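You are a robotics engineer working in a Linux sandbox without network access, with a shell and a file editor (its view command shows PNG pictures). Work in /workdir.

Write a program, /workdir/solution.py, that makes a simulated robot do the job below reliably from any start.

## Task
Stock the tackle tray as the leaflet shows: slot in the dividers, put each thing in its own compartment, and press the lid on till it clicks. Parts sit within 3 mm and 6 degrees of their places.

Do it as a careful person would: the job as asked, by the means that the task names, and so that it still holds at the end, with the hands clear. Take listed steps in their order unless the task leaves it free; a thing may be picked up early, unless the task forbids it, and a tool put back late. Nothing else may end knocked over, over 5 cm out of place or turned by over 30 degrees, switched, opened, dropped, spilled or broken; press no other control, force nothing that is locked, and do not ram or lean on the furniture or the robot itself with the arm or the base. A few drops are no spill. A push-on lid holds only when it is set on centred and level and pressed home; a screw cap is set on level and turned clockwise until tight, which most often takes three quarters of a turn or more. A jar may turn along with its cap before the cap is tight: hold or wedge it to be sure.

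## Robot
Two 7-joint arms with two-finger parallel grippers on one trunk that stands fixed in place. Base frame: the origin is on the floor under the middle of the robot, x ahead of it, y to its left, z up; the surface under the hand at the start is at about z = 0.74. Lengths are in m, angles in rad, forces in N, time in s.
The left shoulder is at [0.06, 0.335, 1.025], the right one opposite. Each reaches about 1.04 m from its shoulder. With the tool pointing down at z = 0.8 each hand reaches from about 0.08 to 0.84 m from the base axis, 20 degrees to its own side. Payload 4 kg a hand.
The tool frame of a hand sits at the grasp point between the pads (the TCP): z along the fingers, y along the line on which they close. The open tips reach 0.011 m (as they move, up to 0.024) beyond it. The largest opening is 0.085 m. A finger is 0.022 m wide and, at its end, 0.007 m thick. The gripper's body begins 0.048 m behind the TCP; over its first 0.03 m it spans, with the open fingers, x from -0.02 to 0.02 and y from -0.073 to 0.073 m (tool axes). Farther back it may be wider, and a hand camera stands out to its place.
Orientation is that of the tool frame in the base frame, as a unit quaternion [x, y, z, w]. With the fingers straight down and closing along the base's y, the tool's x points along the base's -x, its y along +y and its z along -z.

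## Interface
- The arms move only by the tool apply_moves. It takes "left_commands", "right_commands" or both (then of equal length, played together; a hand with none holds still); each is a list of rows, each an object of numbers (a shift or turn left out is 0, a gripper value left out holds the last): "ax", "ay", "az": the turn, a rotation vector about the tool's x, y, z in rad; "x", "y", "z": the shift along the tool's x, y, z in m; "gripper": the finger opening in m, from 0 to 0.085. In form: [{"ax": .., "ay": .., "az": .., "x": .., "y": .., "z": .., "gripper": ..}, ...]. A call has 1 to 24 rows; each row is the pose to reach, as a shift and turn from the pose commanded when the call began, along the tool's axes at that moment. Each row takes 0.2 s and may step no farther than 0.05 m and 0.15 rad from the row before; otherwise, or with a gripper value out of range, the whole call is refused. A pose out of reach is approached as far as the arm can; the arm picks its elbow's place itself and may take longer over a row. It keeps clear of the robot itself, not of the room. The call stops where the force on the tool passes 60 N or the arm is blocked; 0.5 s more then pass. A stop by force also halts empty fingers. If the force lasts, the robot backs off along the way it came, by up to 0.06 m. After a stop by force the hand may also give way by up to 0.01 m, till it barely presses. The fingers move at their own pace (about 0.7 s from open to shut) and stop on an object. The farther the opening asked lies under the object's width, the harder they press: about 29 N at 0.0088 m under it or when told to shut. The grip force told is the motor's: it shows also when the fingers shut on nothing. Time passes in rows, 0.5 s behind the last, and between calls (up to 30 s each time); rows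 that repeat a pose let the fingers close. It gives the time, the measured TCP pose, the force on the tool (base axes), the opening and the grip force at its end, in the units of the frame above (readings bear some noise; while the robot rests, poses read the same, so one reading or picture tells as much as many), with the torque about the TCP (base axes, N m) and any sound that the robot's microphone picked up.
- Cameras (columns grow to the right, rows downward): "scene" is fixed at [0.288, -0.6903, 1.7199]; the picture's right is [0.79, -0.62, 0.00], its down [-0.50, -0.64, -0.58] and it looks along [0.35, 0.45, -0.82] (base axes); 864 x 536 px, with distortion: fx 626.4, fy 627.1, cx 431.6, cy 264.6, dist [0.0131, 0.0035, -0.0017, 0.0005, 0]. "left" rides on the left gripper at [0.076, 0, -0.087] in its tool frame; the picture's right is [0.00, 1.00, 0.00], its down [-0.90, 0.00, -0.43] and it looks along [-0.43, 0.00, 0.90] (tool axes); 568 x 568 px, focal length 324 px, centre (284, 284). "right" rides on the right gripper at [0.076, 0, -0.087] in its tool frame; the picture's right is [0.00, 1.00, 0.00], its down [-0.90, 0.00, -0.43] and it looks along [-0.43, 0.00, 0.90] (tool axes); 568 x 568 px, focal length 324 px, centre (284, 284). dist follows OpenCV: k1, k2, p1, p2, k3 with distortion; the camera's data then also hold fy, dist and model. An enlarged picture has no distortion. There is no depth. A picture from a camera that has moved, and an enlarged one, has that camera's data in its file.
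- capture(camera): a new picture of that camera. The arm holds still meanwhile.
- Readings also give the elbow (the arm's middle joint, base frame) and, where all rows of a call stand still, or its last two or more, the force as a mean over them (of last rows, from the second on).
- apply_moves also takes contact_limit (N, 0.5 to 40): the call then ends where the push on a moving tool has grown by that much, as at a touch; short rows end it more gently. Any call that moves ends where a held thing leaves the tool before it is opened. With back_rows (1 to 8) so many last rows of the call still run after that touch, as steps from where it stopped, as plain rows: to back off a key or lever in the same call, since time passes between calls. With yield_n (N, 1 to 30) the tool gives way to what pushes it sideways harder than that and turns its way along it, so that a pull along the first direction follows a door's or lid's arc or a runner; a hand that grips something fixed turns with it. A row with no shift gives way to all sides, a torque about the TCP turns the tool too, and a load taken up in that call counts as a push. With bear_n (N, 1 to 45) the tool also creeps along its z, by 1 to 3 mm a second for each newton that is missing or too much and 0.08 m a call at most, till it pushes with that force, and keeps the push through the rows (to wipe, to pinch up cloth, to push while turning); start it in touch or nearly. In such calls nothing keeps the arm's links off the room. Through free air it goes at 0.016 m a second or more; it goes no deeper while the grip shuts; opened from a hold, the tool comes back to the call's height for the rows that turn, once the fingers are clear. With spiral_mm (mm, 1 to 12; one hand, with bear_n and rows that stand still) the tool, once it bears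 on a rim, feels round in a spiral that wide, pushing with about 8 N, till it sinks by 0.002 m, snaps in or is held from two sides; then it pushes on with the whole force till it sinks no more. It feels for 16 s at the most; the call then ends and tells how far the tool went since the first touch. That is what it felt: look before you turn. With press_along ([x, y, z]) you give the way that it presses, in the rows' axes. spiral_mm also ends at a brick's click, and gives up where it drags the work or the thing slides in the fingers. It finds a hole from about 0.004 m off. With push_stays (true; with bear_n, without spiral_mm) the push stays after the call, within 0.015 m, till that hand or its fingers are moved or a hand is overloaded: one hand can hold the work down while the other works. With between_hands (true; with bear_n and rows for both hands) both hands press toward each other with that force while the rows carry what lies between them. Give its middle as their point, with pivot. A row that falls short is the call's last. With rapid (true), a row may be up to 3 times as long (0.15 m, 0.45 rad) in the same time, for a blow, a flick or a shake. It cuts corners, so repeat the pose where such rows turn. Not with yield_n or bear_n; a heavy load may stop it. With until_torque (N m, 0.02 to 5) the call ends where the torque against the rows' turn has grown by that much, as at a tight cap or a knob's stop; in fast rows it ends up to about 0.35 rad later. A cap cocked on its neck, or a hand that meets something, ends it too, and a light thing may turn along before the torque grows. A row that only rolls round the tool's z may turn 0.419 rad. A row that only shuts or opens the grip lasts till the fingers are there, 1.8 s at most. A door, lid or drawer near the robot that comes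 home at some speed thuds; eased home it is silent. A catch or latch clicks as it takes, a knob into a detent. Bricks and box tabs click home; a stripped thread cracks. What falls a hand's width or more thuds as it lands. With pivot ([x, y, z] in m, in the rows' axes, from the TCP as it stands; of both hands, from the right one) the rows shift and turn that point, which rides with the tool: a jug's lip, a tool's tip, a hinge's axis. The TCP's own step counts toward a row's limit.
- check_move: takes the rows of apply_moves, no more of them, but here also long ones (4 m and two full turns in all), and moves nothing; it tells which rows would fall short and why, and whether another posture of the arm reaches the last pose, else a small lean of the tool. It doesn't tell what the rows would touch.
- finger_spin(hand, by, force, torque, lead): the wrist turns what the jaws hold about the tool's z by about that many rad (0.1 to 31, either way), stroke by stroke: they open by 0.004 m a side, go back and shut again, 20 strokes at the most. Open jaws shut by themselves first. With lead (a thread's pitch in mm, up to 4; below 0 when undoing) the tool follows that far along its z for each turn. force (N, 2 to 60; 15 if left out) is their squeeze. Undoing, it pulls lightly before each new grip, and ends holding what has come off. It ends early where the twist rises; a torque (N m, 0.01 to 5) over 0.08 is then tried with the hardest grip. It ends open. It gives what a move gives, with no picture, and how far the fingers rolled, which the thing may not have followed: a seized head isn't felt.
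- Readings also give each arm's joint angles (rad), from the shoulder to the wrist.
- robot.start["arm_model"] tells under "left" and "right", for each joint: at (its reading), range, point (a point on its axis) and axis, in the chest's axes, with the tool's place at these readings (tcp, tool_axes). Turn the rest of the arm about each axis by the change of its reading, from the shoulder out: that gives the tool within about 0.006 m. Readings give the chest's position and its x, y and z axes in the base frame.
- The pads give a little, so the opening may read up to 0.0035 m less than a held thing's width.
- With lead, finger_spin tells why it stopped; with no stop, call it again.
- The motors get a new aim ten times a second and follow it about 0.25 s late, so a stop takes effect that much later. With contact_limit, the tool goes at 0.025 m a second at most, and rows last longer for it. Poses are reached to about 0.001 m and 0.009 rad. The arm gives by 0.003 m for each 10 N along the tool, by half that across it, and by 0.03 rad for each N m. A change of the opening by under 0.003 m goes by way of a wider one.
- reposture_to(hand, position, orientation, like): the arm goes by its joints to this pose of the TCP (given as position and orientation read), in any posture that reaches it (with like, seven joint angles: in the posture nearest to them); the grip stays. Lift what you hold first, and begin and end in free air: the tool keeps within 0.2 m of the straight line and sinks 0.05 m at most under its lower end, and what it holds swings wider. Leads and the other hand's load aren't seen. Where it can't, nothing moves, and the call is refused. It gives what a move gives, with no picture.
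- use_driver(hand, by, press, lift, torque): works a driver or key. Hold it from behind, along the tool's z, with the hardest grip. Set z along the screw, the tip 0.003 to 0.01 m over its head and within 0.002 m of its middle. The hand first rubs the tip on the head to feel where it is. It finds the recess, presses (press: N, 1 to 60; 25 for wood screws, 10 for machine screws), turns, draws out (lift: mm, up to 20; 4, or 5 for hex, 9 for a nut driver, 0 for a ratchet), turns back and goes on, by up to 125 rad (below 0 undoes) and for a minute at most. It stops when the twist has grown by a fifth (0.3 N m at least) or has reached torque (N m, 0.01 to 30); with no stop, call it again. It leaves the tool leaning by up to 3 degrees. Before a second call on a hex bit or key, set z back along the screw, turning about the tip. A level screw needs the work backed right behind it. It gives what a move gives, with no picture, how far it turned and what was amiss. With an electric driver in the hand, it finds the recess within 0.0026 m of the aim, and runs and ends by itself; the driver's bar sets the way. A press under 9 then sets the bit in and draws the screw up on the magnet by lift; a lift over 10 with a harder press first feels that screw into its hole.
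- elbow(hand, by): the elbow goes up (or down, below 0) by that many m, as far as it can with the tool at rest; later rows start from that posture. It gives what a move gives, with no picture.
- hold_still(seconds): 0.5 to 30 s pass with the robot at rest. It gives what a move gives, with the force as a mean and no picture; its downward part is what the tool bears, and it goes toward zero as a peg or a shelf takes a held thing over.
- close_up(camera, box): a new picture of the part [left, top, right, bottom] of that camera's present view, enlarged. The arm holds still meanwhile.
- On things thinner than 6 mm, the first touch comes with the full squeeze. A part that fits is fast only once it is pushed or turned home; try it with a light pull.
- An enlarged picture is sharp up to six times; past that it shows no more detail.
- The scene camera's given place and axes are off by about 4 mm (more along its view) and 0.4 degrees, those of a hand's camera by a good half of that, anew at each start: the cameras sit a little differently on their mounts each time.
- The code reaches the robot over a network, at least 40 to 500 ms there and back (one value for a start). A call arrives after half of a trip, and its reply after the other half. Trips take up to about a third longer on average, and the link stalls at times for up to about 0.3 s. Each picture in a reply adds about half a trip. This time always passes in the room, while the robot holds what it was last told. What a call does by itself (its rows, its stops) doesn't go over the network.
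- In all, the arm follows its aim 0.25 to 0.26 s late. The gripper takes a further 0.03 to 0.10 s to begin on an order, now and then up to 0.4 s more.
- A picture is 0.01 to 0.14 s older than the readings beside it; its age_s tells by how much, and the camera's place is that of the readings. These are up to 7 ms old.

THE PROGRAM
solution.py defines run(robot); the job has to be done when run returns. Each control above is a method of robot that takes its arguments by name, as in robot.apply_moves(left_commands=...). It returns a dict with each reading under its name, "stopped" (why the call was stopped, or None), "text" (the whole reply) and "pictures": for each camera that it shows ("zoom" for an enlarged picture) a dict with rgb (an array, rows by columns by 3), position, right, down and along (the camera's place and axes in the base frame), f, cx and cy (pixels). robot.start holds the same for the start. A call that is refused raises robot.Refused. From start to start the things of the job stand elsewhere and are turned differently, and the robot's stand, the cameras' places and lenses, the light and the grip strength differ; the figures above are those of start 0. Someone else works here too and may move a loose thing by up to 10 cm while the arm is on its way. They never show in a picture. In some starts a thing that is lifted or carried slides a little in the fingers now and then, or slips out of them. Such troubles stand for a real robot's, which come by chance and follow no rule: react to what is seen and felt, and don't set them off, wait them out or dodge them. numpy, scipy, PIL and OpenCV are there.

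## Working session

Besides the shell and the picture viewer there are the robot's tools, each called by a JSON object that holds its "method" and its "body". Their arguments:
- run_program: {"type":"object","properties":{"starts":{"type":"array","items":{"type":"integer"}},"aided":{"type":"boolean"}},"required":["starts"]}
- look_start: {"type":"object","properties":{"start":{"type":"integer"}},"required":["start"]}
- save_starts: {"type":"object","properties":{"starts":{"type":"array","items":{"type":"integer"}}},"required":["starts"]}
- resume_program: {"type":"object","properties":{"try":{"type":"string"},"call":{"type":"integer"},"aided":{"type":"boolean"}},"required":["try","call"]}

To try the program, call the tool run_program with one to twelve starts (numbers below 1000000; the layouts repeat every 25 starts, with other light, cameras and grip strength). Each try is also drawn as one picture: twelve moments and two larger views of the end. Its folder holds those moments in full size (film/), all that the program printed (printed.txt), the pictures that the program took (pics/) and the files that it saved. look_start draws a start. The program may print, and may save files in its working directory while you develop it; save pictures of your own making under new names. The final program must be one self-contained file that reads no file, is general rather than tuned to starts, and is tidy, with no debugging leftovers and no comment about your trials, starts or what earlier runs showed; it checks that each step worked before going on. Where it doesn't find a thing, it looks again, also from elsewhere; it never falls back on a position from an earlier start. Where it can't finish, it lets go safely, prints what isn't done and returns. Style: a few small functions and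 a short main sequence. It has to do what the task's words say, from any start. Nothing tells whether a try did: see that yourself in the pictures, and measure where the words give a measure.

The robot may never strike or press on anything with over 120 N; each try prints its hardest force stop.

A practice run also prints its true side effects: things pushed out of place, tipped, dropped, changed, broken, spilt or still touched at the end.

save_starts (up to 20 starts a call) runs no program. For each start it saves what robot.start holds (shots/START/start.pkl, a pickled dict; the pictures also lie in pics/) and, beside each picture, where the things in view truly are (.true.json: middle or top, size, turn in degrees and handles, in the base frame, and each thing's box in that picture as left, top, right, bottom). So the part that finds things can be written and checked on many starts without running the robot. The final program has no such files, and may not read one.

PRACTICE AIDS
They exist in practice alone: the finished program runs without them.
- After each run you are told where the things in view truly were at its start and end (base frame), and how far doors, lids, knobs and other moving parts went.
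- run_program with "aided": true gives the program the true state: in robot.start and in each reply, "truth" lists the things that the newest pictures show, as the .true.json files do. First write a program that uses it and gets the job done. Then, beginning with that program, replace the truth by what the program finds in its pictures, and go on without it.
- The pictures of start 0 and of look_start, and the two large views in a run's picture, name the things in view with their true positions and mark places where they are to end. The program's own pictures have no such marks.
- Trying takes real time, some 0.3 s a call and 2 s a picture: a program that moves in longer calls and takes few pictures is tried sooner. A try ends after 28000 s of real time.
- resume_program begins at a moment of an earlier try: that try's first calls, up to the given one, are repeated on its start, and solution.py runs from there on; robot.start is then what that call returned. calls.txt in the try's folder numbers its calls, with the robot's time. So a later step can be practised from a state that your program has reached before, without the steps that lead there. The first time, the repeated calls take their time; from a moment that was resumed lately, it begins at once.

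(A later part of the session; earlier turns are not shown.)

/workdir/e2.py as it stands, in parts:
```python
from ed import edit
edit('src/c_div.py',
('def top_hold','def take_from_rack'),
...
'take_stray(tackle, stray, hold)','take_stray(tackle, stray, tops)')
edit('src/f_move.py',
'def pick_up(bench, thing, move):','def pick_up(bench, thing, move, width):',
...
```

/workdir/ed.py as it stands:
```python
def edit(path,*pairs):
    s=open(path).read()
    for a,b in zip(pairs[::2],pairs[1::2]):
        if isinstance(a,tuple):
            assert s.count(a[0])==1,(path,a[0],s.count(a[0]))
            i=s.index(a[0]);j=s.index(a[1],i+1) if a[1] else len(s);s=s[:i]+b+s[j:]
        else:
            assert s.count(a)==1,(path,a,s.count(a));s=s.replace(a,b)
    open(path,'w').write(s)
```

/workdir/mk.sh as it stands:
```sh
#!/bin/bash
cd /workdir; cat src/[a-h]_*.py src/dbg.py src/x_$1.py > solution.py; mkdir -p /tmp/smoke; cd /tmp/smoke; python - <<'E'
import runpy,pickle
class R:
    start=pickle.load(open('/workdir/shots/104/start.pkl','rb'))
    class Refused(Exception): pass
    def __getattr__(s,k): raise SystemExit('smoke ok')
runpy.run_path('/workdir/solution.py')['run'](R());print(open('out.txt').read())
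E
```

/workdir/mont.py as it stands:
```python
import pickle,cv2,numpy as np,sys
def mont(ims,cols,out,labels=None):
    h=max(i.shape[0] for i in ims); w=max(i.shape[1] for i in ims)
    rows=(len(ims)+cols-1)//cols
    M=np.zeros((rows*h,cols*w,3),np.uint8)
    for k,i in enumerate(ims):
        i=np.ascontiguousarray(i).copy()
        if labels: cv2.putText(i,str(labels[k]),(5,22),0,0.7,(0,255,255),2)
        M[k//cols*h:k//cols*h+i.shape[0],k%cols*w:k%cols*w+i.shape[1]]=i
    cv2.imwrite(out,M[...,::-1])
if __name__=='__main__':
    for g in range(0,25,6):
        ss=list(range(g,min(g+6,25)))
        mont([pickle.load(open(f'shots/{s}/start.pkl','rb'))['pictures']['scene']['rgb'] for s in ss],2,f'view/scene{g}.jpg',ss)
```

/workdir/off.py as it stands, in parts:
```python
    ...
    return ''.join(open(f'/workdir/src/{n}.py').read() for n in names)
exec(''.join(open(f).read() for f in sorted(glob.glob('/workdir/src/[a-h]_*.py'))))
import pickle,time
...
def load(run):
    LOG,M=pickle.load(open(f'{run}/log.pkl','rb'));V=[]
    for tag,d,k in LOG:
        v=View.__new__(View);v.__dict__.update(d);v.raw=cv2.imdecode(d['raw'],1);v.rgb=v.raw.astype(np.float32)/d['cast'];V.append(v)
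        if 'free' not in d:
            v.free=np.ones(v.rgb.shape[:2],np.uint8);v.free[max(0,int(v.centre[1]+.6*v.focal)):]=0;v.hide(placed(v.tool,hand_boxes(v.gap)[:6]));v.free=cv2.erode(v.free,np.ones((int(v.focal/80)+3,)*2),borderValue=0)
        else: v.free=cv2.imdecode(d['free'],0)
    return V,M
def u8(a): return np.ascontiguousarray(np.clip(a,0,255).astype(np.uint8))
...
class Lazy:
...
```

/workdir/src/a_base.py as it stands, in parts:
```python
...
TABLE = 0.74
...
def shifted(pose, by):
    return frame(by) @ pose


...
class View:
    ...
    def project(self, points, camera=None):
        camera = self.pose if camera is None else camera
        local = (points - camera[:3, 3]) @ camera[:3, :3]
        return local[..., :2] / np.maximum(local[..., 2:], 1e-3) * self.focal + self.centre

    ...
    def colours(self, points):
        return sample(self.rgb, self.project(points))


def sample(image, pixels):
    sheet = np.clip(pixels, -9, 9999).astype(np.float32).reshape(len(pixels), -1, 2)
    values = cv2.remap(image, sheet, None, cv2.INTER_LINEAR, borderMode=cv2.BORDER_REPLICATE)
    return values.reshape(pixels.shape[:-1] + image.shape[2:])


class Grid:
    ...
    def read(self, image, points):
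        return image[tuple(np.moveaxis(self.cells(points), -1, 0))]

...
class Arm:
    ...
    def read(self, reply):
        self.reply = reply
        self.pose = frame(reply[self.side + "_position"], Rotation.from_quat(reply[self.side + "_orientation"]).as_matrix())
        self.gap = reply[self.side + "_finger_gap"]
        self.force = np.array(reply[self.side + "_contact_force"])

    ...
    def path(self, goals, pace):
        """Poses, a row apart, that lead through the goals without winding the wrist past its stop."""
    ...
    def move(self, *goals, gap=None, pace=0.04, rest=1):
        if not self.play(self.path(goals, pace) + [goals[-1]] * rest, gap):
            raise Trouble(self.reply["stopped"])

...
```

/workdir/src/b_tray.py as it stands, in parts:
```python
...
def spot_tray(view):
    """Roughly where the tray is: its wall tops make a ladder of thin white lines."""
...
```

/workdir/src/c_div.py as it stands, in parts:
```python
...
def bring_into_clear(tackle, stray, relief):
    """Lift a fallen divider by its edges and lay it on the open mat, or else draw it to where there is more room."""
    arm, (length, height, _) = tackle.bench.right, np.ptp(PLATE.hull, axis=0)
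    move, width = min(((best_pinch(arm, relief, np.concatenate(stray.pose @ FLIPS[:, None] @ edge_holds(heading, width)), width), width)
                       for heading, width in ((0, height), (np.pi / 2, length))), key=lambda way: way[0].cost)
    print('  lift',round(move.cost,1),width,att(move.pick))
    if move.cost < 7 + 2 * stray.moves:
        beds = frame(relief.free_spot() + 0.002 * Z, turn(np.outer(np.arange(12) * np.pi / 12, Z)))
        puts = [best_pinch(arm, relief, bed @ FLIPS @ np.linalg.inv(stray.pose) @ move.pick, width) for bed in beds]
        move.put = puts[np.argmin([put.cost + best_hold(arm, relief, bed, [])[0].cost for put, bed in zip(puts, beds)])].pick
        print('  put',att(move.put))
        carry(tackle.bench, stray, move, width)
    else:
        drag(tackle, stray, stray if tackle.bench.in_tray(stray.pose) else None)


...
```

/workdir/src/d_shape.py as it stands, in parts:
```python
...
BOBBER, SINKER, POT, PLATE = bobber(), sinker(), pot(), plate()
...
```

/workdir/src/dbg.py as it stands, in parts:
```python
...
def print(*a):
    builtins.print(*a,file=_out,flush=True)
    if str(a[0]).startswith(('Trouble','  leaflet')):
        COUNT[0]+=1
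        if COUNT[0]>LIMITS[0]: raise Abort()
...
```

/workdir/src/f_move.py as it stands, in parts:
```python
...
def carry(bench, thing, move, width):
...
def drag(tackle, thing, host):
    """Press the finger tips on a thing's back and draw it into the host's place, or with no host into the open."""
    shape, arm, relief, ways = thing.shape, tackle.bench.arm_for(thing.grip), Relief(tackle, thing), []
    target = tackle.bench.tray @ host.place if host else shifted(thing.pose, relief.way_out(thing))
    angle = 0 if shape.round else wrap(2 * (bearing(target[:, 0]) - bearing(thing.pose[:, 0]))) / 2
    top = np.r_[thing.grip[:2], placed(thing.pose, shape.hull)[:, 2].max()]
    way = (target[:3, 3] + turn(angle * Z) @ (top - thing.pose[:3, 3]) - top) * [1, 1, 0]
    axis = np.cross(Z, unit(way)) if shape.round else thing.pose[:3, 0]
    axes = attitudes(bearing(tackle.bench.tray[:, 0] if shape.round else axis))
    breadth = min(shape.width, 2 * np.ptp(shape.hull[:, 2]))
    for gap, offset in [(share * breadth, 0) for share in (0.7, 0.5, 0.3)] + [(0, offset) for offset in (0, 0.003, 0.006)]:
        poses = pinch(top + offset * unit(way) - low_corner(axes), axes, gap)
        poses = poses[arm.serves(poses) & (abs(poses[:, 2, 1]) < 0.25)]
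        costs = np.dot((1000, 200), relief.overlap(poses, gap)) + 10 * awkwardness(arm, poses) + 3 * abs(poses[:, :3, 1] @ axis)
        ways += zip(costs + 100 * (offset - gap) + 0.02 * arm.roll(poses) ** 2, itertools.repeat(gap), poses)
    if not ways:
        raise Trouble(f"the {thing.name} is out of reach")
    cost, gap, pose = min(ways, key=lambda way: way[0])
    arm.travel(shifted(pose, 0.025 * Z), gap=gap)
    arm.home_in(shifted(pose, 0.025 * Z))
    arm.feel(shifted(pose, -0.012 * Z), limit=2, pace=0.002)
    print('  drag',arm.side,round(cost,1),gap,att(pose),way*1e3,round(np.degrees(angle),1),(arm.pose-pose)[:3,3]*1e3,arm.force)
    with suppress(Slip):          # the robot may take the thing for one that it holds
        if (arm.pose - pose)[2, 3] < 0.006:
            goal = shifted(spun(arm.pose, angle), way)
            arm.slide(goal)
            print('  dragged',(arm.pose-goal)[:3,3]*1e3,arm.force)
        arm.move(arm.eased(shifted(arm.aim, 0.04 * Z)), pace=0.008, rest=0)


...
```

View /workdir/view/a.jpg

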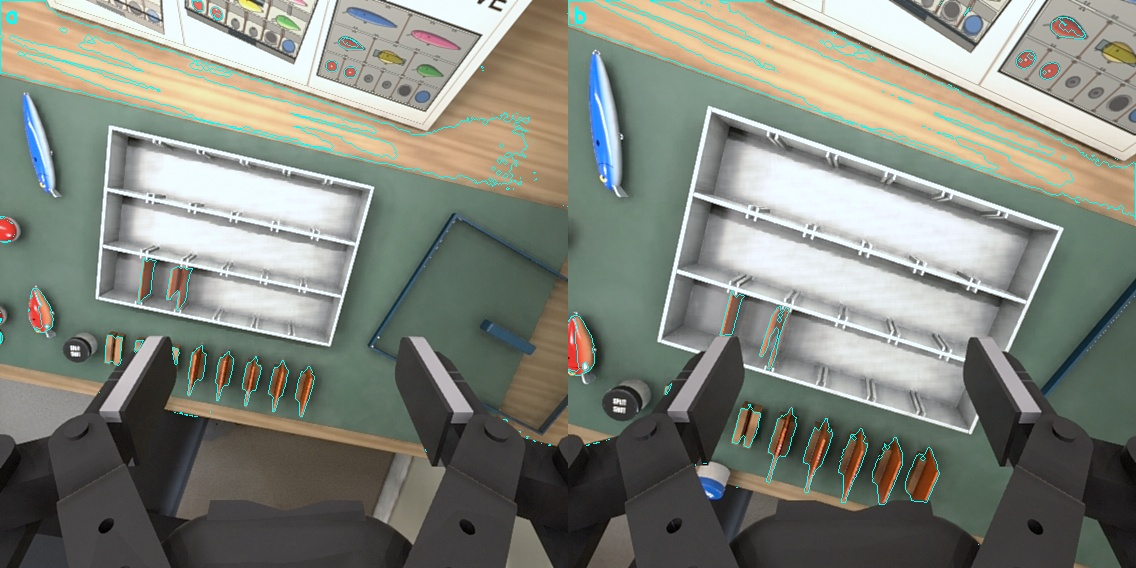

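```bash
cd /workdir && python - <<'E'
from ed import edit
edit('src/f_move.py',"    breadth = min(shape.width, 2 * np.ptp(shape.hull[:, 2]))\n",
"    breadth = 0.004 if shape is PLATE and abs(thing.pose[2, 2]) < 0.99 else np.ptp(shape.hull[:, 1])\n")
edit('src/c_div.py',"        carry(tackle.bench, stray, move, width)\n",
"        carry(tackle.bench, stray, replace(move, pick=shifted(move.pick, -0.0015 * Z)), width)\n")
E
ls shots | sort -n | tr '\n' ' '; ls shots/104 shots/104/pics; python - <<'E'
import json
d=json.load(open('/workdir/shots/104/pics/000_scene.true.json')) if __import__('os').path.exists('/workdir/shots/104/pics/000_scene.true.json') else None
print(json.dumps(d)[:1800])
E
```

```text
0 1 2 3 4 5 6 7 8 9 10 11 12 13 14 15 16 17 18 19 20 21 22 23 24 104 111 112 129 shots/104:
pics
start.pkl

shots/104/pics:
000_left.json
000_left.png
000_left.true.json
000_right.json
000_right.png
000_right.true.json
000_scene.json
000_scene.png
000_scene.true.json
{"time_s": 0.0, "things": [{"name": "divider", "centre": [0.57, -0.104, 0.767], "size": [0.057, 0.002, 0.034], "yaw": 0.0, "tilt": 0, "foot_top_z": [0.75, 0.784], "box": [364, 247, 390, 266]}, {"name": "divider", "centre": [0.57, -0.14, 0.767], "size": [0.057, 0.002, 0.034], "yaw": 0.0, "tilt": 0, "foot_top_z": [0.75, 0.784], "box": [369, 259, 397, 278]}, {"name": "divider", "centre": [0.57, -0.176, 0.767], "size": [0.057, 0.002, 0.034], "yaw": 0.0, "tilt": 0, "foot_top_z": [0.75, 0.784], "box": [375, 272, 402, 291]}, {"name": "divider", "centre": [0.57, -0.212, 0.767], "size": [0.057, 0.002, 0.034], "yaw": 0.0, "tilt": 0, "foot_top_z": [0.75, 0.784], "box": [381, 285, 410, 304]}, {"name": "divider", "centre": [0.57, -0.248, 0.767], "size": [0.057, 0.002, 0.034], "yaw": 0.0, "tilt": 0, "foot_top_z": [0.75, 0.784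], "box": [388, 299, 416, 318]}, {"name": "divider", "centre": [0.57, -0.284, 0.767], "size": [0.057, 0.002, 0.034], "yaw": 0.0, "tilt": 0, "foot_top_z": [0.75, 0.784], "box": [395, 312, 424, 333]}, {"name": "divider", "centre": [0.57, -0.32, 0.767], "size": [0.057, 0.002, 0.034], "yaw": 0.0, "tilt": 0, "foot_top_z": [0.75, 0.784], "box": [402, 327, 431, 348]}, {"name": "divider", "centre": [0.57, -0.356, 0.767], "size": [0.057, 0.002, 0.034], "yaw": 0.0, "tilt": 0, "foot_top_z": [0.75, 0.784], "box": [410, 343, 439, 363]}, {"name": "blue minnow lure", "centre": [0.893, 0.122, 0.747], "size": [0.106, 0.019, 0.016], "yaw": 92.0, "tilt": 165, "foot_top_z": [0.736, 0.758], "box": [458, 147, 479, 174]}, {"name": "pink minnow lure", "centre": [0.774, -0.003, 0.758], "size": [0.106, 0.019, 0.016], "yaw": 93.0, "tilt": 0, "foot_top_z": [0.75, 0.766], "box": [435, 186, 460, 217]}, {"name": "red crankbait", "centre": [0.772, 0.136, 0.759], "size": [0.064, 0.026, 0.018], "
```

```bash
cd /workdir && cat > t28.py <<'E'
from off import *
import re
best={}
for d in sorted(glob.glob('runs/0[2-3]*_start*')):
    n=int(d.split('start')[1])
    if os.path.exists(d+'/log.pkl') and os.path.exists(d+'/out.txt') and 'calibrated' in open(d+'/out.txt').read(300): best[n%25]=d
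print(sorted(best))
ims=[];lab=[]
for k in sorted(best):
    V=Lazy(best[k]);v=V[0];t=spot_tray(v)
    # leaflet plane rectification, roughly
    u,w=np.meshgrid(np.linspace(.30,-.2,600),np.linspace(.11,-.01,144))
    P=t[:3,3]*[1,1,0]+np.stack([.17+.36*w,u,TABLE+w],-1)
    sc=[(sample(V[j].free,V[j].project(P))>0).mean() for j in range(0,1)]
    ims.append(u8(255*(np.clip(v.colours(P),0,255)/255)**.8));lab.append(str(k))
mont(ims,3,'view/a.jpg',lab)
E
python t28.py
```

```text
[0, 1, 2, 3, 4, 5, 6, 7, 8, 9, 10, 11, 12, 13, 14, 15, 16, 17, 18, 19, 20, 21, 22, 23, 24]
```

View /workdir/view/a.jpg

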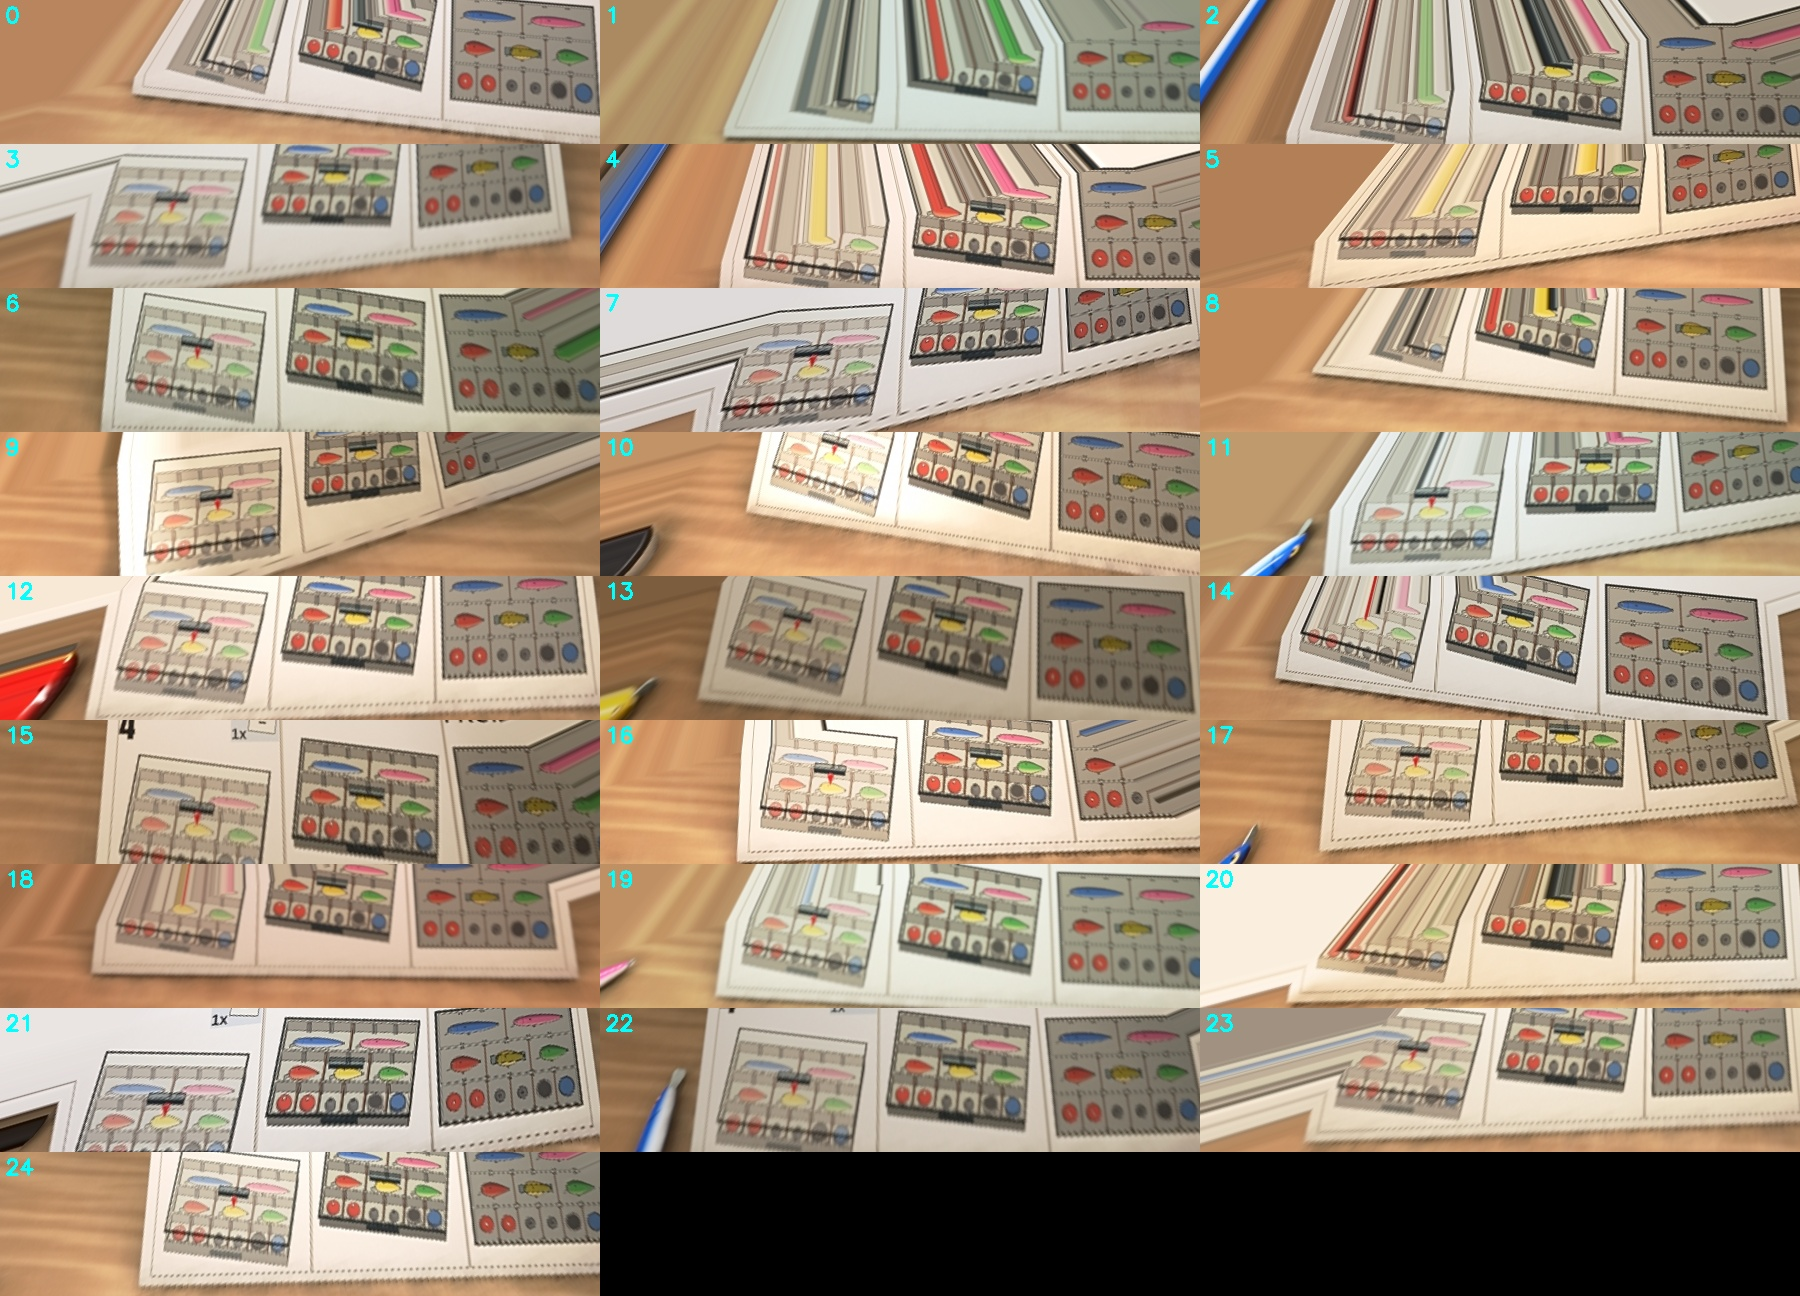

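```bash
cd /workdir && cat > tidy.py <<'E'
import glob,re,sys
s=''.join(open(f).read().rstrip('\n')+'\n\n\n' for f in sorted(glob.glob('/workdir/src/[a-h]_*.py'))).rstrip('\n')+'\n'
s=''.join(l for l in s.splitlines(True) if not re.match(r"\s*(if [^:]*: )?print\('",l))
s=re.sub(r'print\(f"Trouble: \{trouble\}\.",.*','print(f"Trouble: {trouble}.")',s)
s=s.replace("    cost, gap, pose = min(ways","    _, gap, pose = min(ways")
open(sys.argv[1],'w').write(s)
E
python tidy.py final.py; wc final.py; grep -n "print(\|note(\|show(" final.py; python -m pyflakes final.py 2>&1 | head; cat undef.py | head -20; awk 'length>140' final.py | wc -l; ./mk.sh full; mkdir -p bak/036; cp src/* bak/036/
```

```text
 1808 11195 90287 final.py
674:                print(f"Trouble: {trouble}.")
1668:        print(thing.name,patience,spent,'t',round(max(tackle.bench.left.reply['t'],tackle.bench.right.reply['t'])),clock())
1808:    print(f"Not done: {undone}." if undone else "The tray is stocked and its lid has clicked on.")
python3.13: No module named pyflakes
import builtins,symtable
src=open('/workdir/solution.py').read()
t=symtable.symtable(src,'s','exec');g={s.get_name() for s in t.get_symbols() if s.is_assigned() or s.is_imported() or s.is_namespace()};used=set()
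def walk(t):
    for s in t.get_symbols():
        if s.is_global() and s.is_referenced():
            used.add(s.get_name())
            if s.get_name() not in g and not hasattr(builtins,s.get_name()): print('undefined',t.get_name(),s.get_name())
    for c in t.get_children(): walk(c)
walk(t);print('unused',g-used)
0smoke ok
```

{"method": "run_program", "body": {"starts": [200,201,204,207,209,211,212,213,214,216,219,224]}}

```text
start 200: the program ran to its end; ended at 1614 s after 790 calls; force stops 0; side effects: none; picture: runs/036_start200/film.png
truly, at the start (base frame, m): divider middle [0.52, -0.004, 0.767], turned 0.0 degrees; divider middle [0.52, -0.04, 0.767], turned 0.0 degrees; divider middle [0.52, -0.076, 0.767], turned 0.0 degrees; divider middle [0.52, -0.112, 0.767], turned 0.0 degrees; divider middle [0.52, -0.148, 0.767], turned 0.0 degrees; divider middle [0.52, -0.184, 0.767], turned 0.0 degrees; divider middle [0.52, -0.22, 0.767], turned 0.0 degrees; divider middle [0.52, -0.256, 0.767], turned 0.0 degrees; blue minnow lure middle [0.773, 0.104, 0.758], turned 104.0 degrees; pink minnow lure middle [0.587, 0.156, 0.758], turned 27.0 degrees; red crankbait middle [0.594, 0.288, 0.749], turned -25.0 degrees; yellow crankbait middle [0.487, 0.293, 0.749], turned 1.0 degrees; green crankbait middle [0.714, 0.263, 0.759], turned -68.0 degrees; round bobber middle [0.467, 0.144, 0.766], turned 32.0 degrees; round bobber middle [0.622, 0.047, 0.766], turned -171.0 degrees; bell sinker middle [0.545, 0.069, 0.762], turned 113.0 degrees
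truly, at the end (base frame, m): divider middle [0.626, -0.036, 0.771], turned 0.0 degrees; divider middle [0.626, -0.081, 0.771], turned 0.0 degrees; divider middle [0.687, -0.082, 0.771], turned 0.0 degrees; divider middle [0.686, -0.171, 0.771], turned 0.0 degrees; divider middle [0.626, -0.126, 0.771], turned 0.0 degrees; divider middle [0.747, -0.127, 0.771], turned 0.0 degrees; divider middle [0.626, -0.171, 0.771], turned 0.0 degrees; divider middle [0.626, -0.215, 0.771], turned 0.0 degrees; blue minnow lure middle [0.748, -0.056, 0.762], turned -91.0 degrees; pink minnow lure middle [0.748, -0.192, 0.762], turned -91.0 degrees; red crankbait middle [0.687, -0.036, 0.763], turned -89.0 degrees; yellow crankbait middle [0.687, -0.125, 0.763], turned -90.0 degrees; green crankbait middle [0.686, -0.215, 0.763], turned -89.0 degrees; round bobber middle [0.627, -0.014, 0.77], turned -102.0 degrees; round bobber middle [0.627, -0.059, 0.77], turned -35.0 degrees; bell sinker middle [0.626, -0.149, 0.766], turned 7.0 degrees

start 201: the program ran to its end; ended at 2437 s after 976 calls; force stops 0; side effects: none; picture: runs/036_start201/film.png
truly, at the start (base frame, m): divider middle [0.57, -0.054, 0.767], turned 0.0 degrees; divider middle [0.57, -0.09, 0.767], turned 0.0 degrees; divider middle [0.57, -0.126, 0.767], turned 0.0 degrees; divider middle [0.57, -0.162, 0.767], turned 0.0 degrees; divider middle [0.57, -0.198, 0.767], turned 0.0 degrees; divider middle [0.57, -0.234, 0.767], turned 0.0 degrees; divider middle [0.57, -0.27, 0.767], turned 0.0 degrees; divider middle [0.57, -0.306, 0.767], turned 0.0 degrees; blue minnow lure middle [0.852, 0.137, 0.758], turned 94.0 degrees; pink minnow lure middle [0.812, 0.041, 0.758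], turned 157.0 degrees; red crankbait middle [0.671, 0.149, 0.759], turned 65.0 degrees; yellow crankbait middle [0.685, 0.035, 0.759], turned 0.0 degrees; green crankbait middle [0.919, 0.092, 0.749], turned 84.0 degrees; round bobber middle [0.564, 0.199, 0.766], turned -153.0 degrees; round bobber middle [0.551, 0.249, 0.756], turned 178.0 degrees; bell sinker middle [0.535, 0.004, 0.762], turned 165.0 degrees
truly, at the end (base frame, m): divider middle [0.662, -0.096, 0.771], turned 2.0 degrees; divider middle [0.663, -0.141, 0.771], turned 1.0 degrees; divider middle [0.724, -0.139, 0.771], turned 2.0 degrees; divider middle [0.664, -0.186, 0.771], turned 1.0 degrees; divider middle [0.785, -0.183, 0.771], turned 2.0 degrees; divider middle [0.666, -0.231, 0.771], turned 1.0 degrees; divider middle [0.727, -0.229, 0.771], turned 2.0 degrees; divider middle [0.666, -0.275, 0.771], turned 1.0 degrees; blue minnow lure middle [0.784, -0.114, 0.762], turned -89.0 degrees; pink minnow lure middle [0.788, -0.248, 0.762], turned -90.0 degrees; red crankbait middle [0.724, -0.093, 0.763], turned -89.0 degrees; yellow crankbait middle [0.725, -0.182, 0.763], turned -88.0 degrees; green crankbait middle [0.727, -0.272, 0.763], turned -87.0 degrees; round bobber middle [0.663, -0.119, 0.77], turned 54.0 degrees; round bobber middle [0.661, -0.075, 0.77], turned -17.0 degrees; bell sinker middle [0.664, -0.208, 0.766], turned -13.0 degrees

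start 204: the program ran to its end; ended at 1811 s after 916 calls; force stops 0; side effects: none; picture: runs/036_start204/film.png
truly, at the start (base frame, m): divider middle [0.57, -0.104, 0.767], turned 0.0 degrees; divider middle [0.57, -0.14, 0.767], turned 0.0 degrees; divider middle [0.57, -0.176, 0.767], turned 0.0 degrees; divider middle [0.57, -0.212, 0.767], turned 0.0 degrees; divider middle [0.57, -0.248, 0.767], turned 0.0 degrees; divider middle [0.57, -0.284, 0.767], turned 0.0 degrees; divider middle [0.57, -0.32, 0.767], turned 0.0 degrees; divider middle [0.57, -0.356, 0.767], turned 0.0 degrees; blue minnow lure middle [0.893, 0.122, 0.747], turned 92.0 degrees; pink minnow lure middle [0.774, -0.003, 0.758], turned 93.0 degrees; red crankbait middle [0.772, 0.136, 0.759], turned 64.0 degrees; yellow crankbait middle [0.673, 0.069, 0.759], turned 103.0 degrees; green crankbait middle [0.676, 0.15, 0.759], turned 58.0 degrees; round bobber middle [0.849, 0.002, 0.766], turned 95.0 degrees; round bobber middle [0.517, 0.054, 0.766], turned -112.0 degrees; bell sinker middle [0.741, 0.196, 0.752], turned 8.0 degrees
truly, at the end (base frame, m): divider middle [0.669, -0.142, 0.771], turned 0.0 degrees; divider middle [0.669, -0.187, 0.771], turned 0.0 degrees; divider middle [0.73, -0.188, 0.771], turned 0.0 degrees; divider middle [0.669, -0.233, 0.771], turned 0.0 degrees; divider middle [0.791, -0.233, 0.771], turned 0.0 degrees; divider middle [0.669, -0.277, 0.771], turned 0.0 degrees; divider middle [0.73, -0.277, 0.771], turned 0.0 degrees; divider middle [0.669, -0.322, 0.771], turned 0.0 degrees; blue minnow lure middle [0.791, -0.163, 0.762], turned -91.0 degrees; pink minnow lure middle [0.791, -0.297, 0.762], turned -90.0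 degrees; red crankbait middle [0.73, -0.141, 0.763], turned -90.0 degrees; yellow crankbait middle [0.73, -0.231, 0.763], turned -90.0 degrees; green crankbait middle [0.729, -0.322, 0.763], turned -89.0 degrees; round bobber middle [0.669, -0.165, 0.77], turned -114.0 degrees; round bobber middle [0.669, -0.12, 0.77], turned 129.0 degrees; bell sinker middle [0.669, -0.255, 0.766], turned -6.0 degrees

start 207: the program ran to its end; ended at 1872 s after 977 calls; force stops 0; side effects: none; picture: runs/036_start207/film.png
truly, at the start (base frame, m): divider middle [0.47, 0.046, 0.767], turned 0.0 degrees; divider middle [0.47, 0.01, 0.767], turned 0.0 degrees; divider middle [0.47, -0.026, 0.767], turned 0.0 degrees; divider middle [0.47, -0.062, 0.767], turned 0.0 degrees; divider middle [0.47, -0.098, 0.767], turned 0.0 degrees; divider middle [0.47, -0.134, 0.767], turned 0.0 degrees; divider middle [0.47, -0.17, 0.767], turned 0.0 degrees; divider middle [0.47, -0.206, 0.767], turned 0.0 degrees; blue minnow lure middle [0.481, 0.366, 0.748], turned 122.0 degrees; pink minnow lure middle [0.695, 0.167, 0.758], turned -136.0 degrees; red crankbait middle [0.664, 0.316, 0.759], turned 57.0 degrees; yellow crankbait middle [0.425, 0.169, 0.759], turned -70.0 degrees; green crankbait middle [0.58, 0.102, 0.759], turned 2.0 degrees; round bobber middle [0.562, 0.222, 0.766], turned -47.0 degrees; round bobber middle [0.506, 0.085, 0.766], turned -24.0 degrees; bell sinker middle [0.458, 0.081, 0.762], turned -56.0 degrees
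truly, at the end (base frame, m): divider middle [0.574, 0.012, 0.771], turned 0.0 degrees; divider middle [0.574, -0.033, 0.771], turned 0.0 degrees; divider middle [0.634, -0.033, 0.771], turned 0.0 degrees; divider middle [0.574, -0.078, 0.771], turned 0.0 degrees; divider middle [0.695, -0.078, 0.771], turned 0.0 degrees; divider middle [0.574, -0.123, 0.771], turned 0.0 degrees; divider middle [0.634, -0.123, 0.771], turned 0.0 degrees; divider middle [0.574, -0.168, 0.771], turned 0.0 degrees; blue minnow lure middle [0.695, -0.008, 0.762], turned -90.0 degrees; pink minnow lure middle [0.695, -0.143, 0.762], turned -91.0 degrees; red crankbait middle [0.634, 0.012, 0.763], turned -90.0 degrees; yellow crankbait middle [0.634, -0.077, 0.763], turned -90.0 degrees; green crankbait middle [0.635, -0.167, 0.763], turned -89.0 degrees; round bobber middle [0.576, -0.01, 0.77], turned 175.0 degrees; round bobber middle [0.574, 0.034, 0.77], turned -144.0 degrees; bell sinker middle [0.574, -0.1, 0.766], turned 124.0 degrees

start 209: the program ran to its end; ended at 1625 s after 742 calls; force stops 0; side effects: none; picture: runs/036_start209/film.png
truly, at the start (base frame, m): divider middle [0.52, -0.154, 0.767], turned 0.0 degrees; divider middle [0.52, -0.19, 0.767], turned 0.0 degrees; divider middle [0.52, -0.226, 0.767], turned 0.0 degrees; divider middle [0.52, -0.262, 0.767], turned 0.0 degrees; divider middle [0.52, -0.298, 0.767], turned 0.0 degrees; divider middle [0.52, -0.334, 0.767], turned 0.0 degrees; divider middle [0.52, -0.37, 0.767], turned 0.0 degrees; divider middle [0.52, -0.406, 0.767], turned 0.0 degrees; blue minnow lure middle [0.721, 0.076, 0.758], turned 65.0 degrees; pink minnow lure middle [0.833, 0.04, 0.748], turned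 77.0 degrees; red crankbait middle [0.585, 0.056, 0.759], turned -5.0 degrees; yellow crankbait middle [0.611, -0.068, 0.759], turned 108.0 degrees; green crankbait middle [0.722, -0.066, 0.759], turned -81.0 degrees; round bobber middle [0.669, 0.162, 0.756], turned 129.0 degrees; round bobber middle [0.528, -0.113, 0.766], turned 159.0 degrees; bell sinker middle [0.567, 0.132, 0.752], turned 45.0 degrees
truly, at the end (base frame, m): divider middle [0.622, -0.193, 0.771], turned 0.0 degrees; divider middle [0.621, -0.238, 0.771], turned -1.0 degrees; divider middle [0.682, -0.239, 0.771], turned 0.0 degrees; divider middle [0.621, -0.283, 0.771], turned 0.0 degrees; divider middle [0.742, -0.284, 0.771], turned 0.0 degrees; divider middle [0.62, -0.328, 0.771], turned 0.0 degrees; divider middle [0.681, -0.329, 0.771], turned 0.0 degrees; divider middle [0.62, -0.373, 0.771], turned 0.0 degrees; blue minnow lure middle [0.743, -0.216, 0.762], turned -91.0 degrees; pink minnow lure middle [0.742, -0.351, 0.762], turned -92.0 degrees; red crankbait middle [0.682, -0.193, 0.763], turned -91.0 degrees; yellow crankbait middle [0.682, -0.282, 0.763], turned -89.0 degrees; green crankbait middle [0.681, -0.373, 0.763], turned -90.0 degrees; round bobber middle [0.621, -0.171, 0.77], turned -172.0 degrees; round bobber middle [0.62, -0.217, 0.77], turned 9.0 degrees; bell sinker middle [0.621, -0.307, 0.766], turned 30.0 degrees

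start 211: the program ran to its end; ended at 1441 s after 559 calls; force stops 0; side effects: none; picture: runs/036_start211/film.png
truly, at the start (base frame, m): divider middle [0.52, -0.004, 0.767], turned 0.0 degrees; divider middle [0.52, -0.04, 0.767], turned 0.0 degrees; divider middle [0.52, -0.076, 0.767], turned 0.0 degrees; divider middle [0.52, -0.112, 0.767], turned 0.0 degrees; divider middle [0.52, -0.148, 0.767], turned 0.0 degrees; divider middle [0.52, -0.184, 0.767], turned 0.0 degrees; divider middle [0.52, -0.22, 0.767], turned 0.0 degrees; divider middle [0.52, -0.256, 0.767], turned 0.0 degrees; blue minnow lure middle [0.831, 0.114, 0.753], turned 154.0 degrees; pink minnow lure middle [0.639, 0.293, 0.748], turned -157.0 degrees; red crankbait middle [0.502, 0.307, 0.749], turned 46.0 degrees; yellow crankbait middle [0.711, 0.169, 0.759], turned 96.0 degrees; green crankbait middle [0.519, 0.087, 0.759], turned -170.0 degrees; round bobber middle [0.447, 0.316, 0.753], turned -69.0 degrees; round bobber middle [0.438, -0.014, 0.754], turned 94.0 degrees; bell sinker middle [0.772, 0.056, 0.762], turned 81.0 degrees
truly, at the end (base frame, m): divider middle [0.632, -0.171, 0.755], turned 71.0 degrees; divider middle [0.52, -0.041, 0.767], turned 0.0 degrees; divider middle [0.52, -0.149, 0.767], turned 0.0 degrees; divider middle [0.52, -0.185, 0.767], turned 0.0 degrees; divider middle [0.52, -0.257, 0.767], turned 0.0 degrees; blue minnow lure middle [0.833, 0.113, 0.753], turned 153.0 degrees; pink minnow lure middle [0.639, 0.293, 0.748], turned -157.0 degrees; yellow crankbait middle [0.712, 0.168, 0.759], turned 96.0 degrees; green crankbait middle [0.519, 0.086, 0.759], turned -170.0 degrees; round bobber middle [0.438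, -0.014, 0.754], turned 94.0 degrees; bell sinker middle [0.772, 0.055, 0.762], turned 81.0 degrees; bell sinker middle [0.646, 0.14, 0.762], turned -110.0 degrees; split shot pot middle [0.589, 0.108, 0.761], turned -73.0 degrees; swivel pot middle [0.749, 0.246, 0.761], turned -41.0 degrees; tray lid middle [0.677, -0.516, 0.763], turned 95.0 degrees

start 212: the program ran to its end; ended at 1633 s after 829 calls; force stops 0; side effects: none; picture: runs/036_start212/film.png
truly, at the start (base frame, m): divider middle [0.47, -0.004, 0.767], turned 0.0 degrees; divider middle [0.47, -0.04, 0.767], turned 0.0 degrees; divider middle [0.47, -0.076, 0.767], turned 0.0 degrees; divider middle [0.47, -0.112, 0.767], turned 0.0 degrees; divider middle [0.47, -0.148, 0.767], turned 0.0 degrees; divider middle [0.47, -0.184, 0.767], turned 0.0 degrees; divider middle [0.47, -0.22, 0.767], turned 0.0 degrees; divider middle [0.47, -0.256, 0.767], turned 0.0 degrees; blue minnow lure middle [0.72, 0.148, 0.758], turned -90.0 degrees; pink minnow lure middle [0.783, 0.227, 0.748], turned -67.0 degrees; red crankbait middle [0.81, 0.134, 0.749], turned -175.0 degrees; yellow crankbait middle [0.659, 0.107, 0.759], turned 111.0 degrees; green crankbait middle [0.427, 0.283, 0.749], turned -7.0 degrees; round bobber middle [0.584, 0.135, 0.766], turned -29.0 degrees; round bobber middle [0.63, 0.263, 0.766], turned 155.0 degrees; bell sinker middle [0.497, 0.317, 0.752], turned 101.0 degrees
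truly, at the end (base frame, m): divider middle [0.567, -0.042, 0.771], turned 1.0 degrees; divider middle [0.567, -0.087, 0.771], turned 1.0 degrees; divider middle [0.628, -0.086, 0.771], turned 1.0 degrees; divider middle [0.568, -0.132, 0.771], turned 1.0 degrees; divider middle [0.689, -0.13, 0.771], turned 1.0 degrees; divider middle [0.568, -0.177, 0.771], turned 1.0 degrees; divider middle [0.629, -0.177, 0.771], turned 1.0 degrees; divider middle [0.569, -0.222, 0.771], turned 1.0 degrees; blue minnow lure middle [0.688, -0.062, 0.762], turned -90.0 degrees; pink minnow lure middle [0.69, -0.197, 0.762], turned -90.0 degrees; red crankbait middle [0.626, -0.042, 0.763], turned -88.0 degrees; yellow crankbait middle [0.628, -0.131, 0.763], turned -90.0 degrees; green crankbait middle [0.63, -0.22, 0.763], turned -88.0 degrees; round bobber middle [0.565, -0.02, 0.77], turned 1.0 degrees; round bobber middle [0.567, -0.065, 0.77], turned -159.0 degrees; bell sinker middle [0.568, -0.155, 0.766], turned -94.0 degrees

start 213: the program ran to its end; ended at 1741 s after 764 calls; force stops 0; side effects: none; picture: runs/036_start213/film.png
truly, at the start (base frame, m): divider middle [0.47, -0.004, 0.767], turned 0.0 degrees; divider middle [0.47, -0.04, 0.767], turned 0.0 degrees; divider middle [0.47, -0.076, 0.767], turned 0.0 degrees; divider middle [0.47, -0.112, 0.767], turned 0.0 degrees; divider middle [0.47, -0.148, 0.767], turned 0.0 degrees; divider middle [0.47, -0.184, 0.767], turned 0.0 degrees; divider middle [0.47, -0.22, 0.767], turned 0.0 degrees; divider middle [0.47, -0.256, 0.767], turned 0.0 degrees; blue minnow lure middle [0.733, 0.129, 0.758], turned 89.0 degrees; pink minnow lure middle [0.729, 0.265, 0.758], turned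 -4.0 degrees; red crankbait middle [0.527, 0.158, 0.759], turned -135.0 degrees; yellow crankbait middle [0.8, 0.163, 0.749], turned 109.0 degrees; green crankbait middle [0.664, 0.132, 0.759], turned 147.0 degrees; round bobber middle [0.481, 0.293, 0.756], turned 72.0 degrees; round bobber middle [0.395, 0.183, 0.756], turned -54.0 degrees; bell sinker middle [0.597, 0.036, 0.762], turned -112.0 degrees
truly, at the end (base frame, m): divider middle [0.575, -0.038, 0.771], turned 1.0 degrees; divider middle [0.575, -0.083, 0.771], turned 1.0 degrees; divider middle [0.636, -0.083, 0.771], turned 1.0 degrees; divider middle [0.576, -0.128, 0.771], turned 1.0 degrees; divider middle [0.697, -0.126, 0.771], turned 1.0 degrees; divider middle [0.576, -0.173, 0.771], turned 1.0 degrees; divider middle [0.637, -0.172, 0.771], turned 1.0 degrees; divider middle [0.577, -0.217, 0.771], turned 1.0 degrees; blue minnow lure middle [0.696, -0.057, 0.762], turned -91.0 degrees; pink minnow lure middle [0.7, -0.192, 0.762], turned -90.0 degrees; red crankbait middle [0.635, -0.037, 0.763], turned -89.0 degrees; yellow crankbait middle [0.637, -0.126, 0.763], turned -89.0 degrees; green crankbait middle [0.638, -0.215, 0.763], turned -88.0 degrees; round bobber middle [0.575, -0.016, 0.77], turned -108.0 degrees; round bobber middle [0.575, -0.061, 0.77], turned 36.0 degrees; bell sinker middle [0.576, -0.15, 0.766], turned 69.0 degrees

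start 214: the program ran to its end; ended at 2511 s after 1062 calls; force stops 0; side effects: none; picture: runs/036_start214/film.png
truly, at the start (base frame, m): divider middle [0.52, -0.104, 0.767], turned 0.0 degrees; divider middle [0.52, -0.14, 0.767], turned 0.0 degrees; divider middle [0.52, -0.176, 0.767], turned 0.0 degrees; divider middle [0.52, -0.212, 0.767], turned 0.0 degrees; divider middle [0.52, -0.248, 0.767], turned 0.0 degrees; divider middle [0.52, -0.284, 0.767], turned 0.0 degrees; divider middle [0.52, -0.32, 0.767], turned 0.0 degrees; divider middle [0.52, -0.356, 0.767], turned 0.0 degrees; blue minnow lure middle [0.598, 0.207, 0.751], turned 71.0 degrees; pink minnow lure middle [0.796, 0.129, 0.758], turned -178.0 degrees; red crankbait middle [0.495, 0.216, 0.749], turned 77.0 degrees; yellow crankbait middle [0.645, -0.039, 0.759], turned 101.0 degrees; green crankbait middle [0.446, -0.039, 0.749], turned 71.0 degrees; round bobber middle [0.679, 0.158, 0.766], turned -139.0 degrees; round bobber middle [0.668, 0.041, 0.766], turned 3.0 degrees; bell sinker middle [0.73, 0.063, 0.762], turned -147.0 degrees
truly, at the end (base frame, m): divider middle [0.623, -0.137, 0.771], turned 0.0 degrees; divider middle [0.623, -0.183, 0.771], turned 0.0 degrees; divider middle [0.684, -0.183, 0.771], turned 0.0 degrees; divider middle [0.623, -0.227, 0.771], turned 0.0 degrees; divider middle [0.745, -0.227, 0.771], turned 0.0 degrees; divider middle [0.623, -0.272, 0.771], turned 0.0 degrees; divider middle [0.683, -0.272, 0.771], turned 0.0 degrees; divider middle [0.623, -0.317, 0.771], turned 0.0 degrees; blue minnow lure middle [0.744, -0.16, 0.762], turned -90.0 degrees; pink minnow lure middle [0.744, -0.294, 0.762], turned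 -91.0 degrees; red crankbait middle [0.67, -0.13, 0.763], turned -88.0 degrees; yellow crankbait middle [0.683, -0.226, 0.763], turned -90.0 degrees; green crankbait middle [0.683, -0.317, 0.763], turned -89.0 degrees; round bobber middle [0.623, -0.16, 0.77], turned 116.0 degrees; round bobber middle [0.623, -0.117, 0.77], turned -176.0 degrees; bell sinker middle [0.624, -0.25, 0.766], turned 108.0 degrees

start 216: the program ran to its end; ended at 1418 s after 651 calls; force stops 0; side effects: none; picture: runs/036_start216/film.png
truly, at the start (base frame, m): divider middle [0.52, -0.154, 0.767], turned 0.0 degrees; divider middle [0.52, -0.19, 0.767], turned 0.0 degrees; divider middle [0.52, -0.226, 0.767], turned 0.0 degrees; divider middle [0.52, -0.262, 0.767], turned 0.0 degrees; divider middle [0.52, -0.298, 0.767], turned 0.0 degrees; divider middle [0.52, -0.334, 0.767], turned 0.0 degrees; divider middle [0.52, -0.37, 0.767], turned 0.0 degrees; divider middle [0.52, -0.406, 0.767], turned 0.0 degrees; blue minnow lure middle [0.67, 0.09, 0.758], turned 94.0 degrees; pink minnow lure middle [0.732, -0.091, 0.758], turned -30.0 degrees; red crankbait middle [0.496, -0.06, 0.759], turned -160.0 degrees; yellow crankbait middle [0.561, 0.168, 0.749], turned -158.0 degrees; green crankbait middle [0.829, 0.0, 0.749], turned -117.0 degrees; round bobber middle [0.737, 0.137, 0.756], turned -163.0 degrees; round bobber middle [0.48, 0.143, 0.754], turned 22.0 degrees; bell sinker middle [0.604, 0.115, 0.762], turned -179.0 degrees
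truly, at the end (base frame, m): divider middle [0.626, -0.185, 0.771], turned -1.0 degrees; divider middle [0.625, -0.23, 0.771], turned -1.0 degrees; divider middle [0.686, -0.231, 0.771], turned 0.0 degrees; divider middle [0.625, -0.275, 0.771], turned -1.0 degrees; divider middle [0.746, -0.276, 0.771], turned 0.0 degrees; divider middle [0.624, -0.32, 0.771], turned -1.0 degrees; divider middle [0.685, -0.321, 0.771], turned -1.0 degrees; divider middle [0.624, -0.365, 0.771], turned -1.0 degrees; blue minnow lure middle [0.746, -0.208, 0.762], turned -91.0 degrees; pink minnow lure middle [0.746, -0.341, 0.762], turned -91.0 degrees; red crankbait middle [0.687, -0.185, 0.763], turned -90.0 degrees; yellow crankbait middle [0.685, -0.274, 0.763], turned -90.0 degrees; green crankbait middle [0.686, -0.364, 0.763], turned -91.0 degrees; round bobber middle [0.626, -0.209, 0.77], turned -163.0 degrees; round bobber middle [0.626, -0.164, 0.77], turned -158.0 degrees; bell sinker middle [0.624, -0.297, 0.766], turned 61.0 degrees

start 219: the program ran to its end; ended at 1488 s after 656 calls; force stops 0; side effects: none; picture: runs/036_start219/film.png
truly, at the start (base frame, m): divider middle [0.52, -0.054, 0.767], turned 0.0 degrees; divider middle [0.52, -0.09, 0.767], turned 0.0 degrees; divider middle [0.52, -0.126, 0.767], turned 0.0 degrees; divider middle [0.52, -0.162, 0.767], turned 0.0 degrees; divider middle [0.52, -0.198, 0.767], turned 0.0 degrees; divider middle [0.52, -0.234, 0.767], turned 0.0 degrees; divider middle [0.52, -0.27, 0.767], turned 0.0 degrees; divider middle [0.52, -0.306, 0.767], turned 0.0 degrees; blue minnow lure middle [0.697, 0.016, 0.758], turned 31.0 degrees; pink minnow lure middle [0.848, 0.157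, 0.748], turned -60.0 degrees; red crankbait middle [0.584, 0.076, 0.759], turned -6.0 degrees; yellow crankbait middle [0.556, 0.252, 0.749], turned 102.0 degrees; green crankbait middle [0.672, 0.258, 0.749], turned -22.0 degrees; round bobber middle [0.783, 0.049, 0.766], turned 170.0 degrees; round bobber middle [0.78, 0.209, 0.766], turned 28.0 degrees; bell sinker middle [0.432, 0.12, 0.749], turned 120.0 degrees
truly, at the end (base frame, m): divider middle [0.625, -0.087, 0.771], turned 0.0 degrees; divider middle [0.625, -0.132, 0.771], turned 0.0 degrees; divider middle [0.686, -0.132, 0.771], turned 0.0 degrees; divider middle [0.625, -0.177, 0.771], turned 0.0 degrees; divider middle [0.747, -0.176, 0.771], turned 0.0 degrees; divider middle [0.626, -0.222, 0.771], turned 0.0 degrees; divider middle [0.686, -0.221, 0.771], turned 0.0 degrees; divider middle [0.626, -0.267, 0.771], turned 0.0 degrees; blue minnow lure middle [0.746, -0.109, 0.762], turned -91.0 degrees; pink minnow lure middle [0.746, -0.243, 0.762], turned -90.0 degrees; red crankbait middle [0.684, -0.086, 0.763], turned -89.0 degrees; yellow crankbait middle [0.685, -0.176, 0.763], turned -89.0 degrees; green crankbait middle [0.686, -0.266, 0.763], turned -88.0 degrees; round bobber middle [0.625, -0.11, 0.77], turned 95.0 degrees; round bobber middle [0.625, -0.065, 0.77], turned -92.0 degrees; bell sinker middle [0.625, -0.156, 0.766], turned 177.0 degrees

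start 224: the program ran to its end; ended at 1553 s after 812 calls; force stops 0; side effects: none; picture: runs/036_start224/film.png
truly, at the start (base frame, m): divider middle [0.47, -0.104, 0.767], turned 0.0 degrees; divider middle [0.47, -0.14, 0.767], turned 0.0 degrees; divider middle [0.47, -0.176, 0.767], turned 0.0 degrees; divider middle [0.47, -0.212, 0.767], turned 0.0 degrees; divider middle [0.47, -0.248, 0.767], turned 0.0 degrees; divider middle [0.47, -0.284, 0.767], turned 0.0 degrees; divider middle [0.47, -0.32, 0.767], turned 0.0 degrees; divider middle [0.47, -0.356, 0.767], turned 0.0 degrees; blue minnow lure middle [0.72, 0.048, 0.758], turned -90.0 degrees; pink minnow lure middle [0.665, 0.048, 0.758], turned -90.0 degrees; red crankbait middle [0.79, 0.099, 0.749], turned 118.0 degrees; yellow crankbait middle [0.6, 0.023, 0.759], turned -17.0 degrees; green crankbait middle [0.681, 0.193, 0.749], turned 151.0 degrees; round bobber middle [0.558, 0.186, 0.756], turned -112.0 degrees; round bobber middle [0.439, 0.153, 0.766], turned 108.0 degrees; bell sinker middle [0.621, 0.091, 0.762], turned -35.0 degrees
truly, at the end (base frame, m): divider middle [0.574, -0.141, 0.771], turned 0.0 degrees; divider middle [0.575, -0.187, 0.771], turned 0.0 degrees; divider middle [0.636, -0.186, 0.771], turned 0.0 degrees; divider middle [0.575, -0.231, 0.771], turned 0.0 degrees; divider middle [0.696, -0.231, 0.771], turned 0.0 degrees; divider middle [0.575, -0.276, 0.771], turned 0.0 degrees; divider middle [0.636, -0.276, 0.771], turned 0.0 degrees; divider middle [0.575, -0.321, 0.771], turned 0.0 degrees; blue minnow lure middle [0.697, -0.163, 0.762], turned -90.0 degrees; pink minnow lure middle [0.697, -0.298, 0.762], turned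 -90.0 degrees; red crankbait middle [0.635, -0.14, 0.763], turned -90.0 degrees; yellow crankbait middle [0.636, -0.23, 0.763], turned -90.0 degrees; green crankbait middle [0.637, -0.32, 0.763], turned -90.0 degrees; round bobber middle [0.574, -0.118, 0.77], turned 114.0 degrees; round bobber middle [0.575, -0.163, 0.77], turned -87.0 degrees; bell sinker middle [0.576, -0.253, 0.766], turned -110.0 degrees
```

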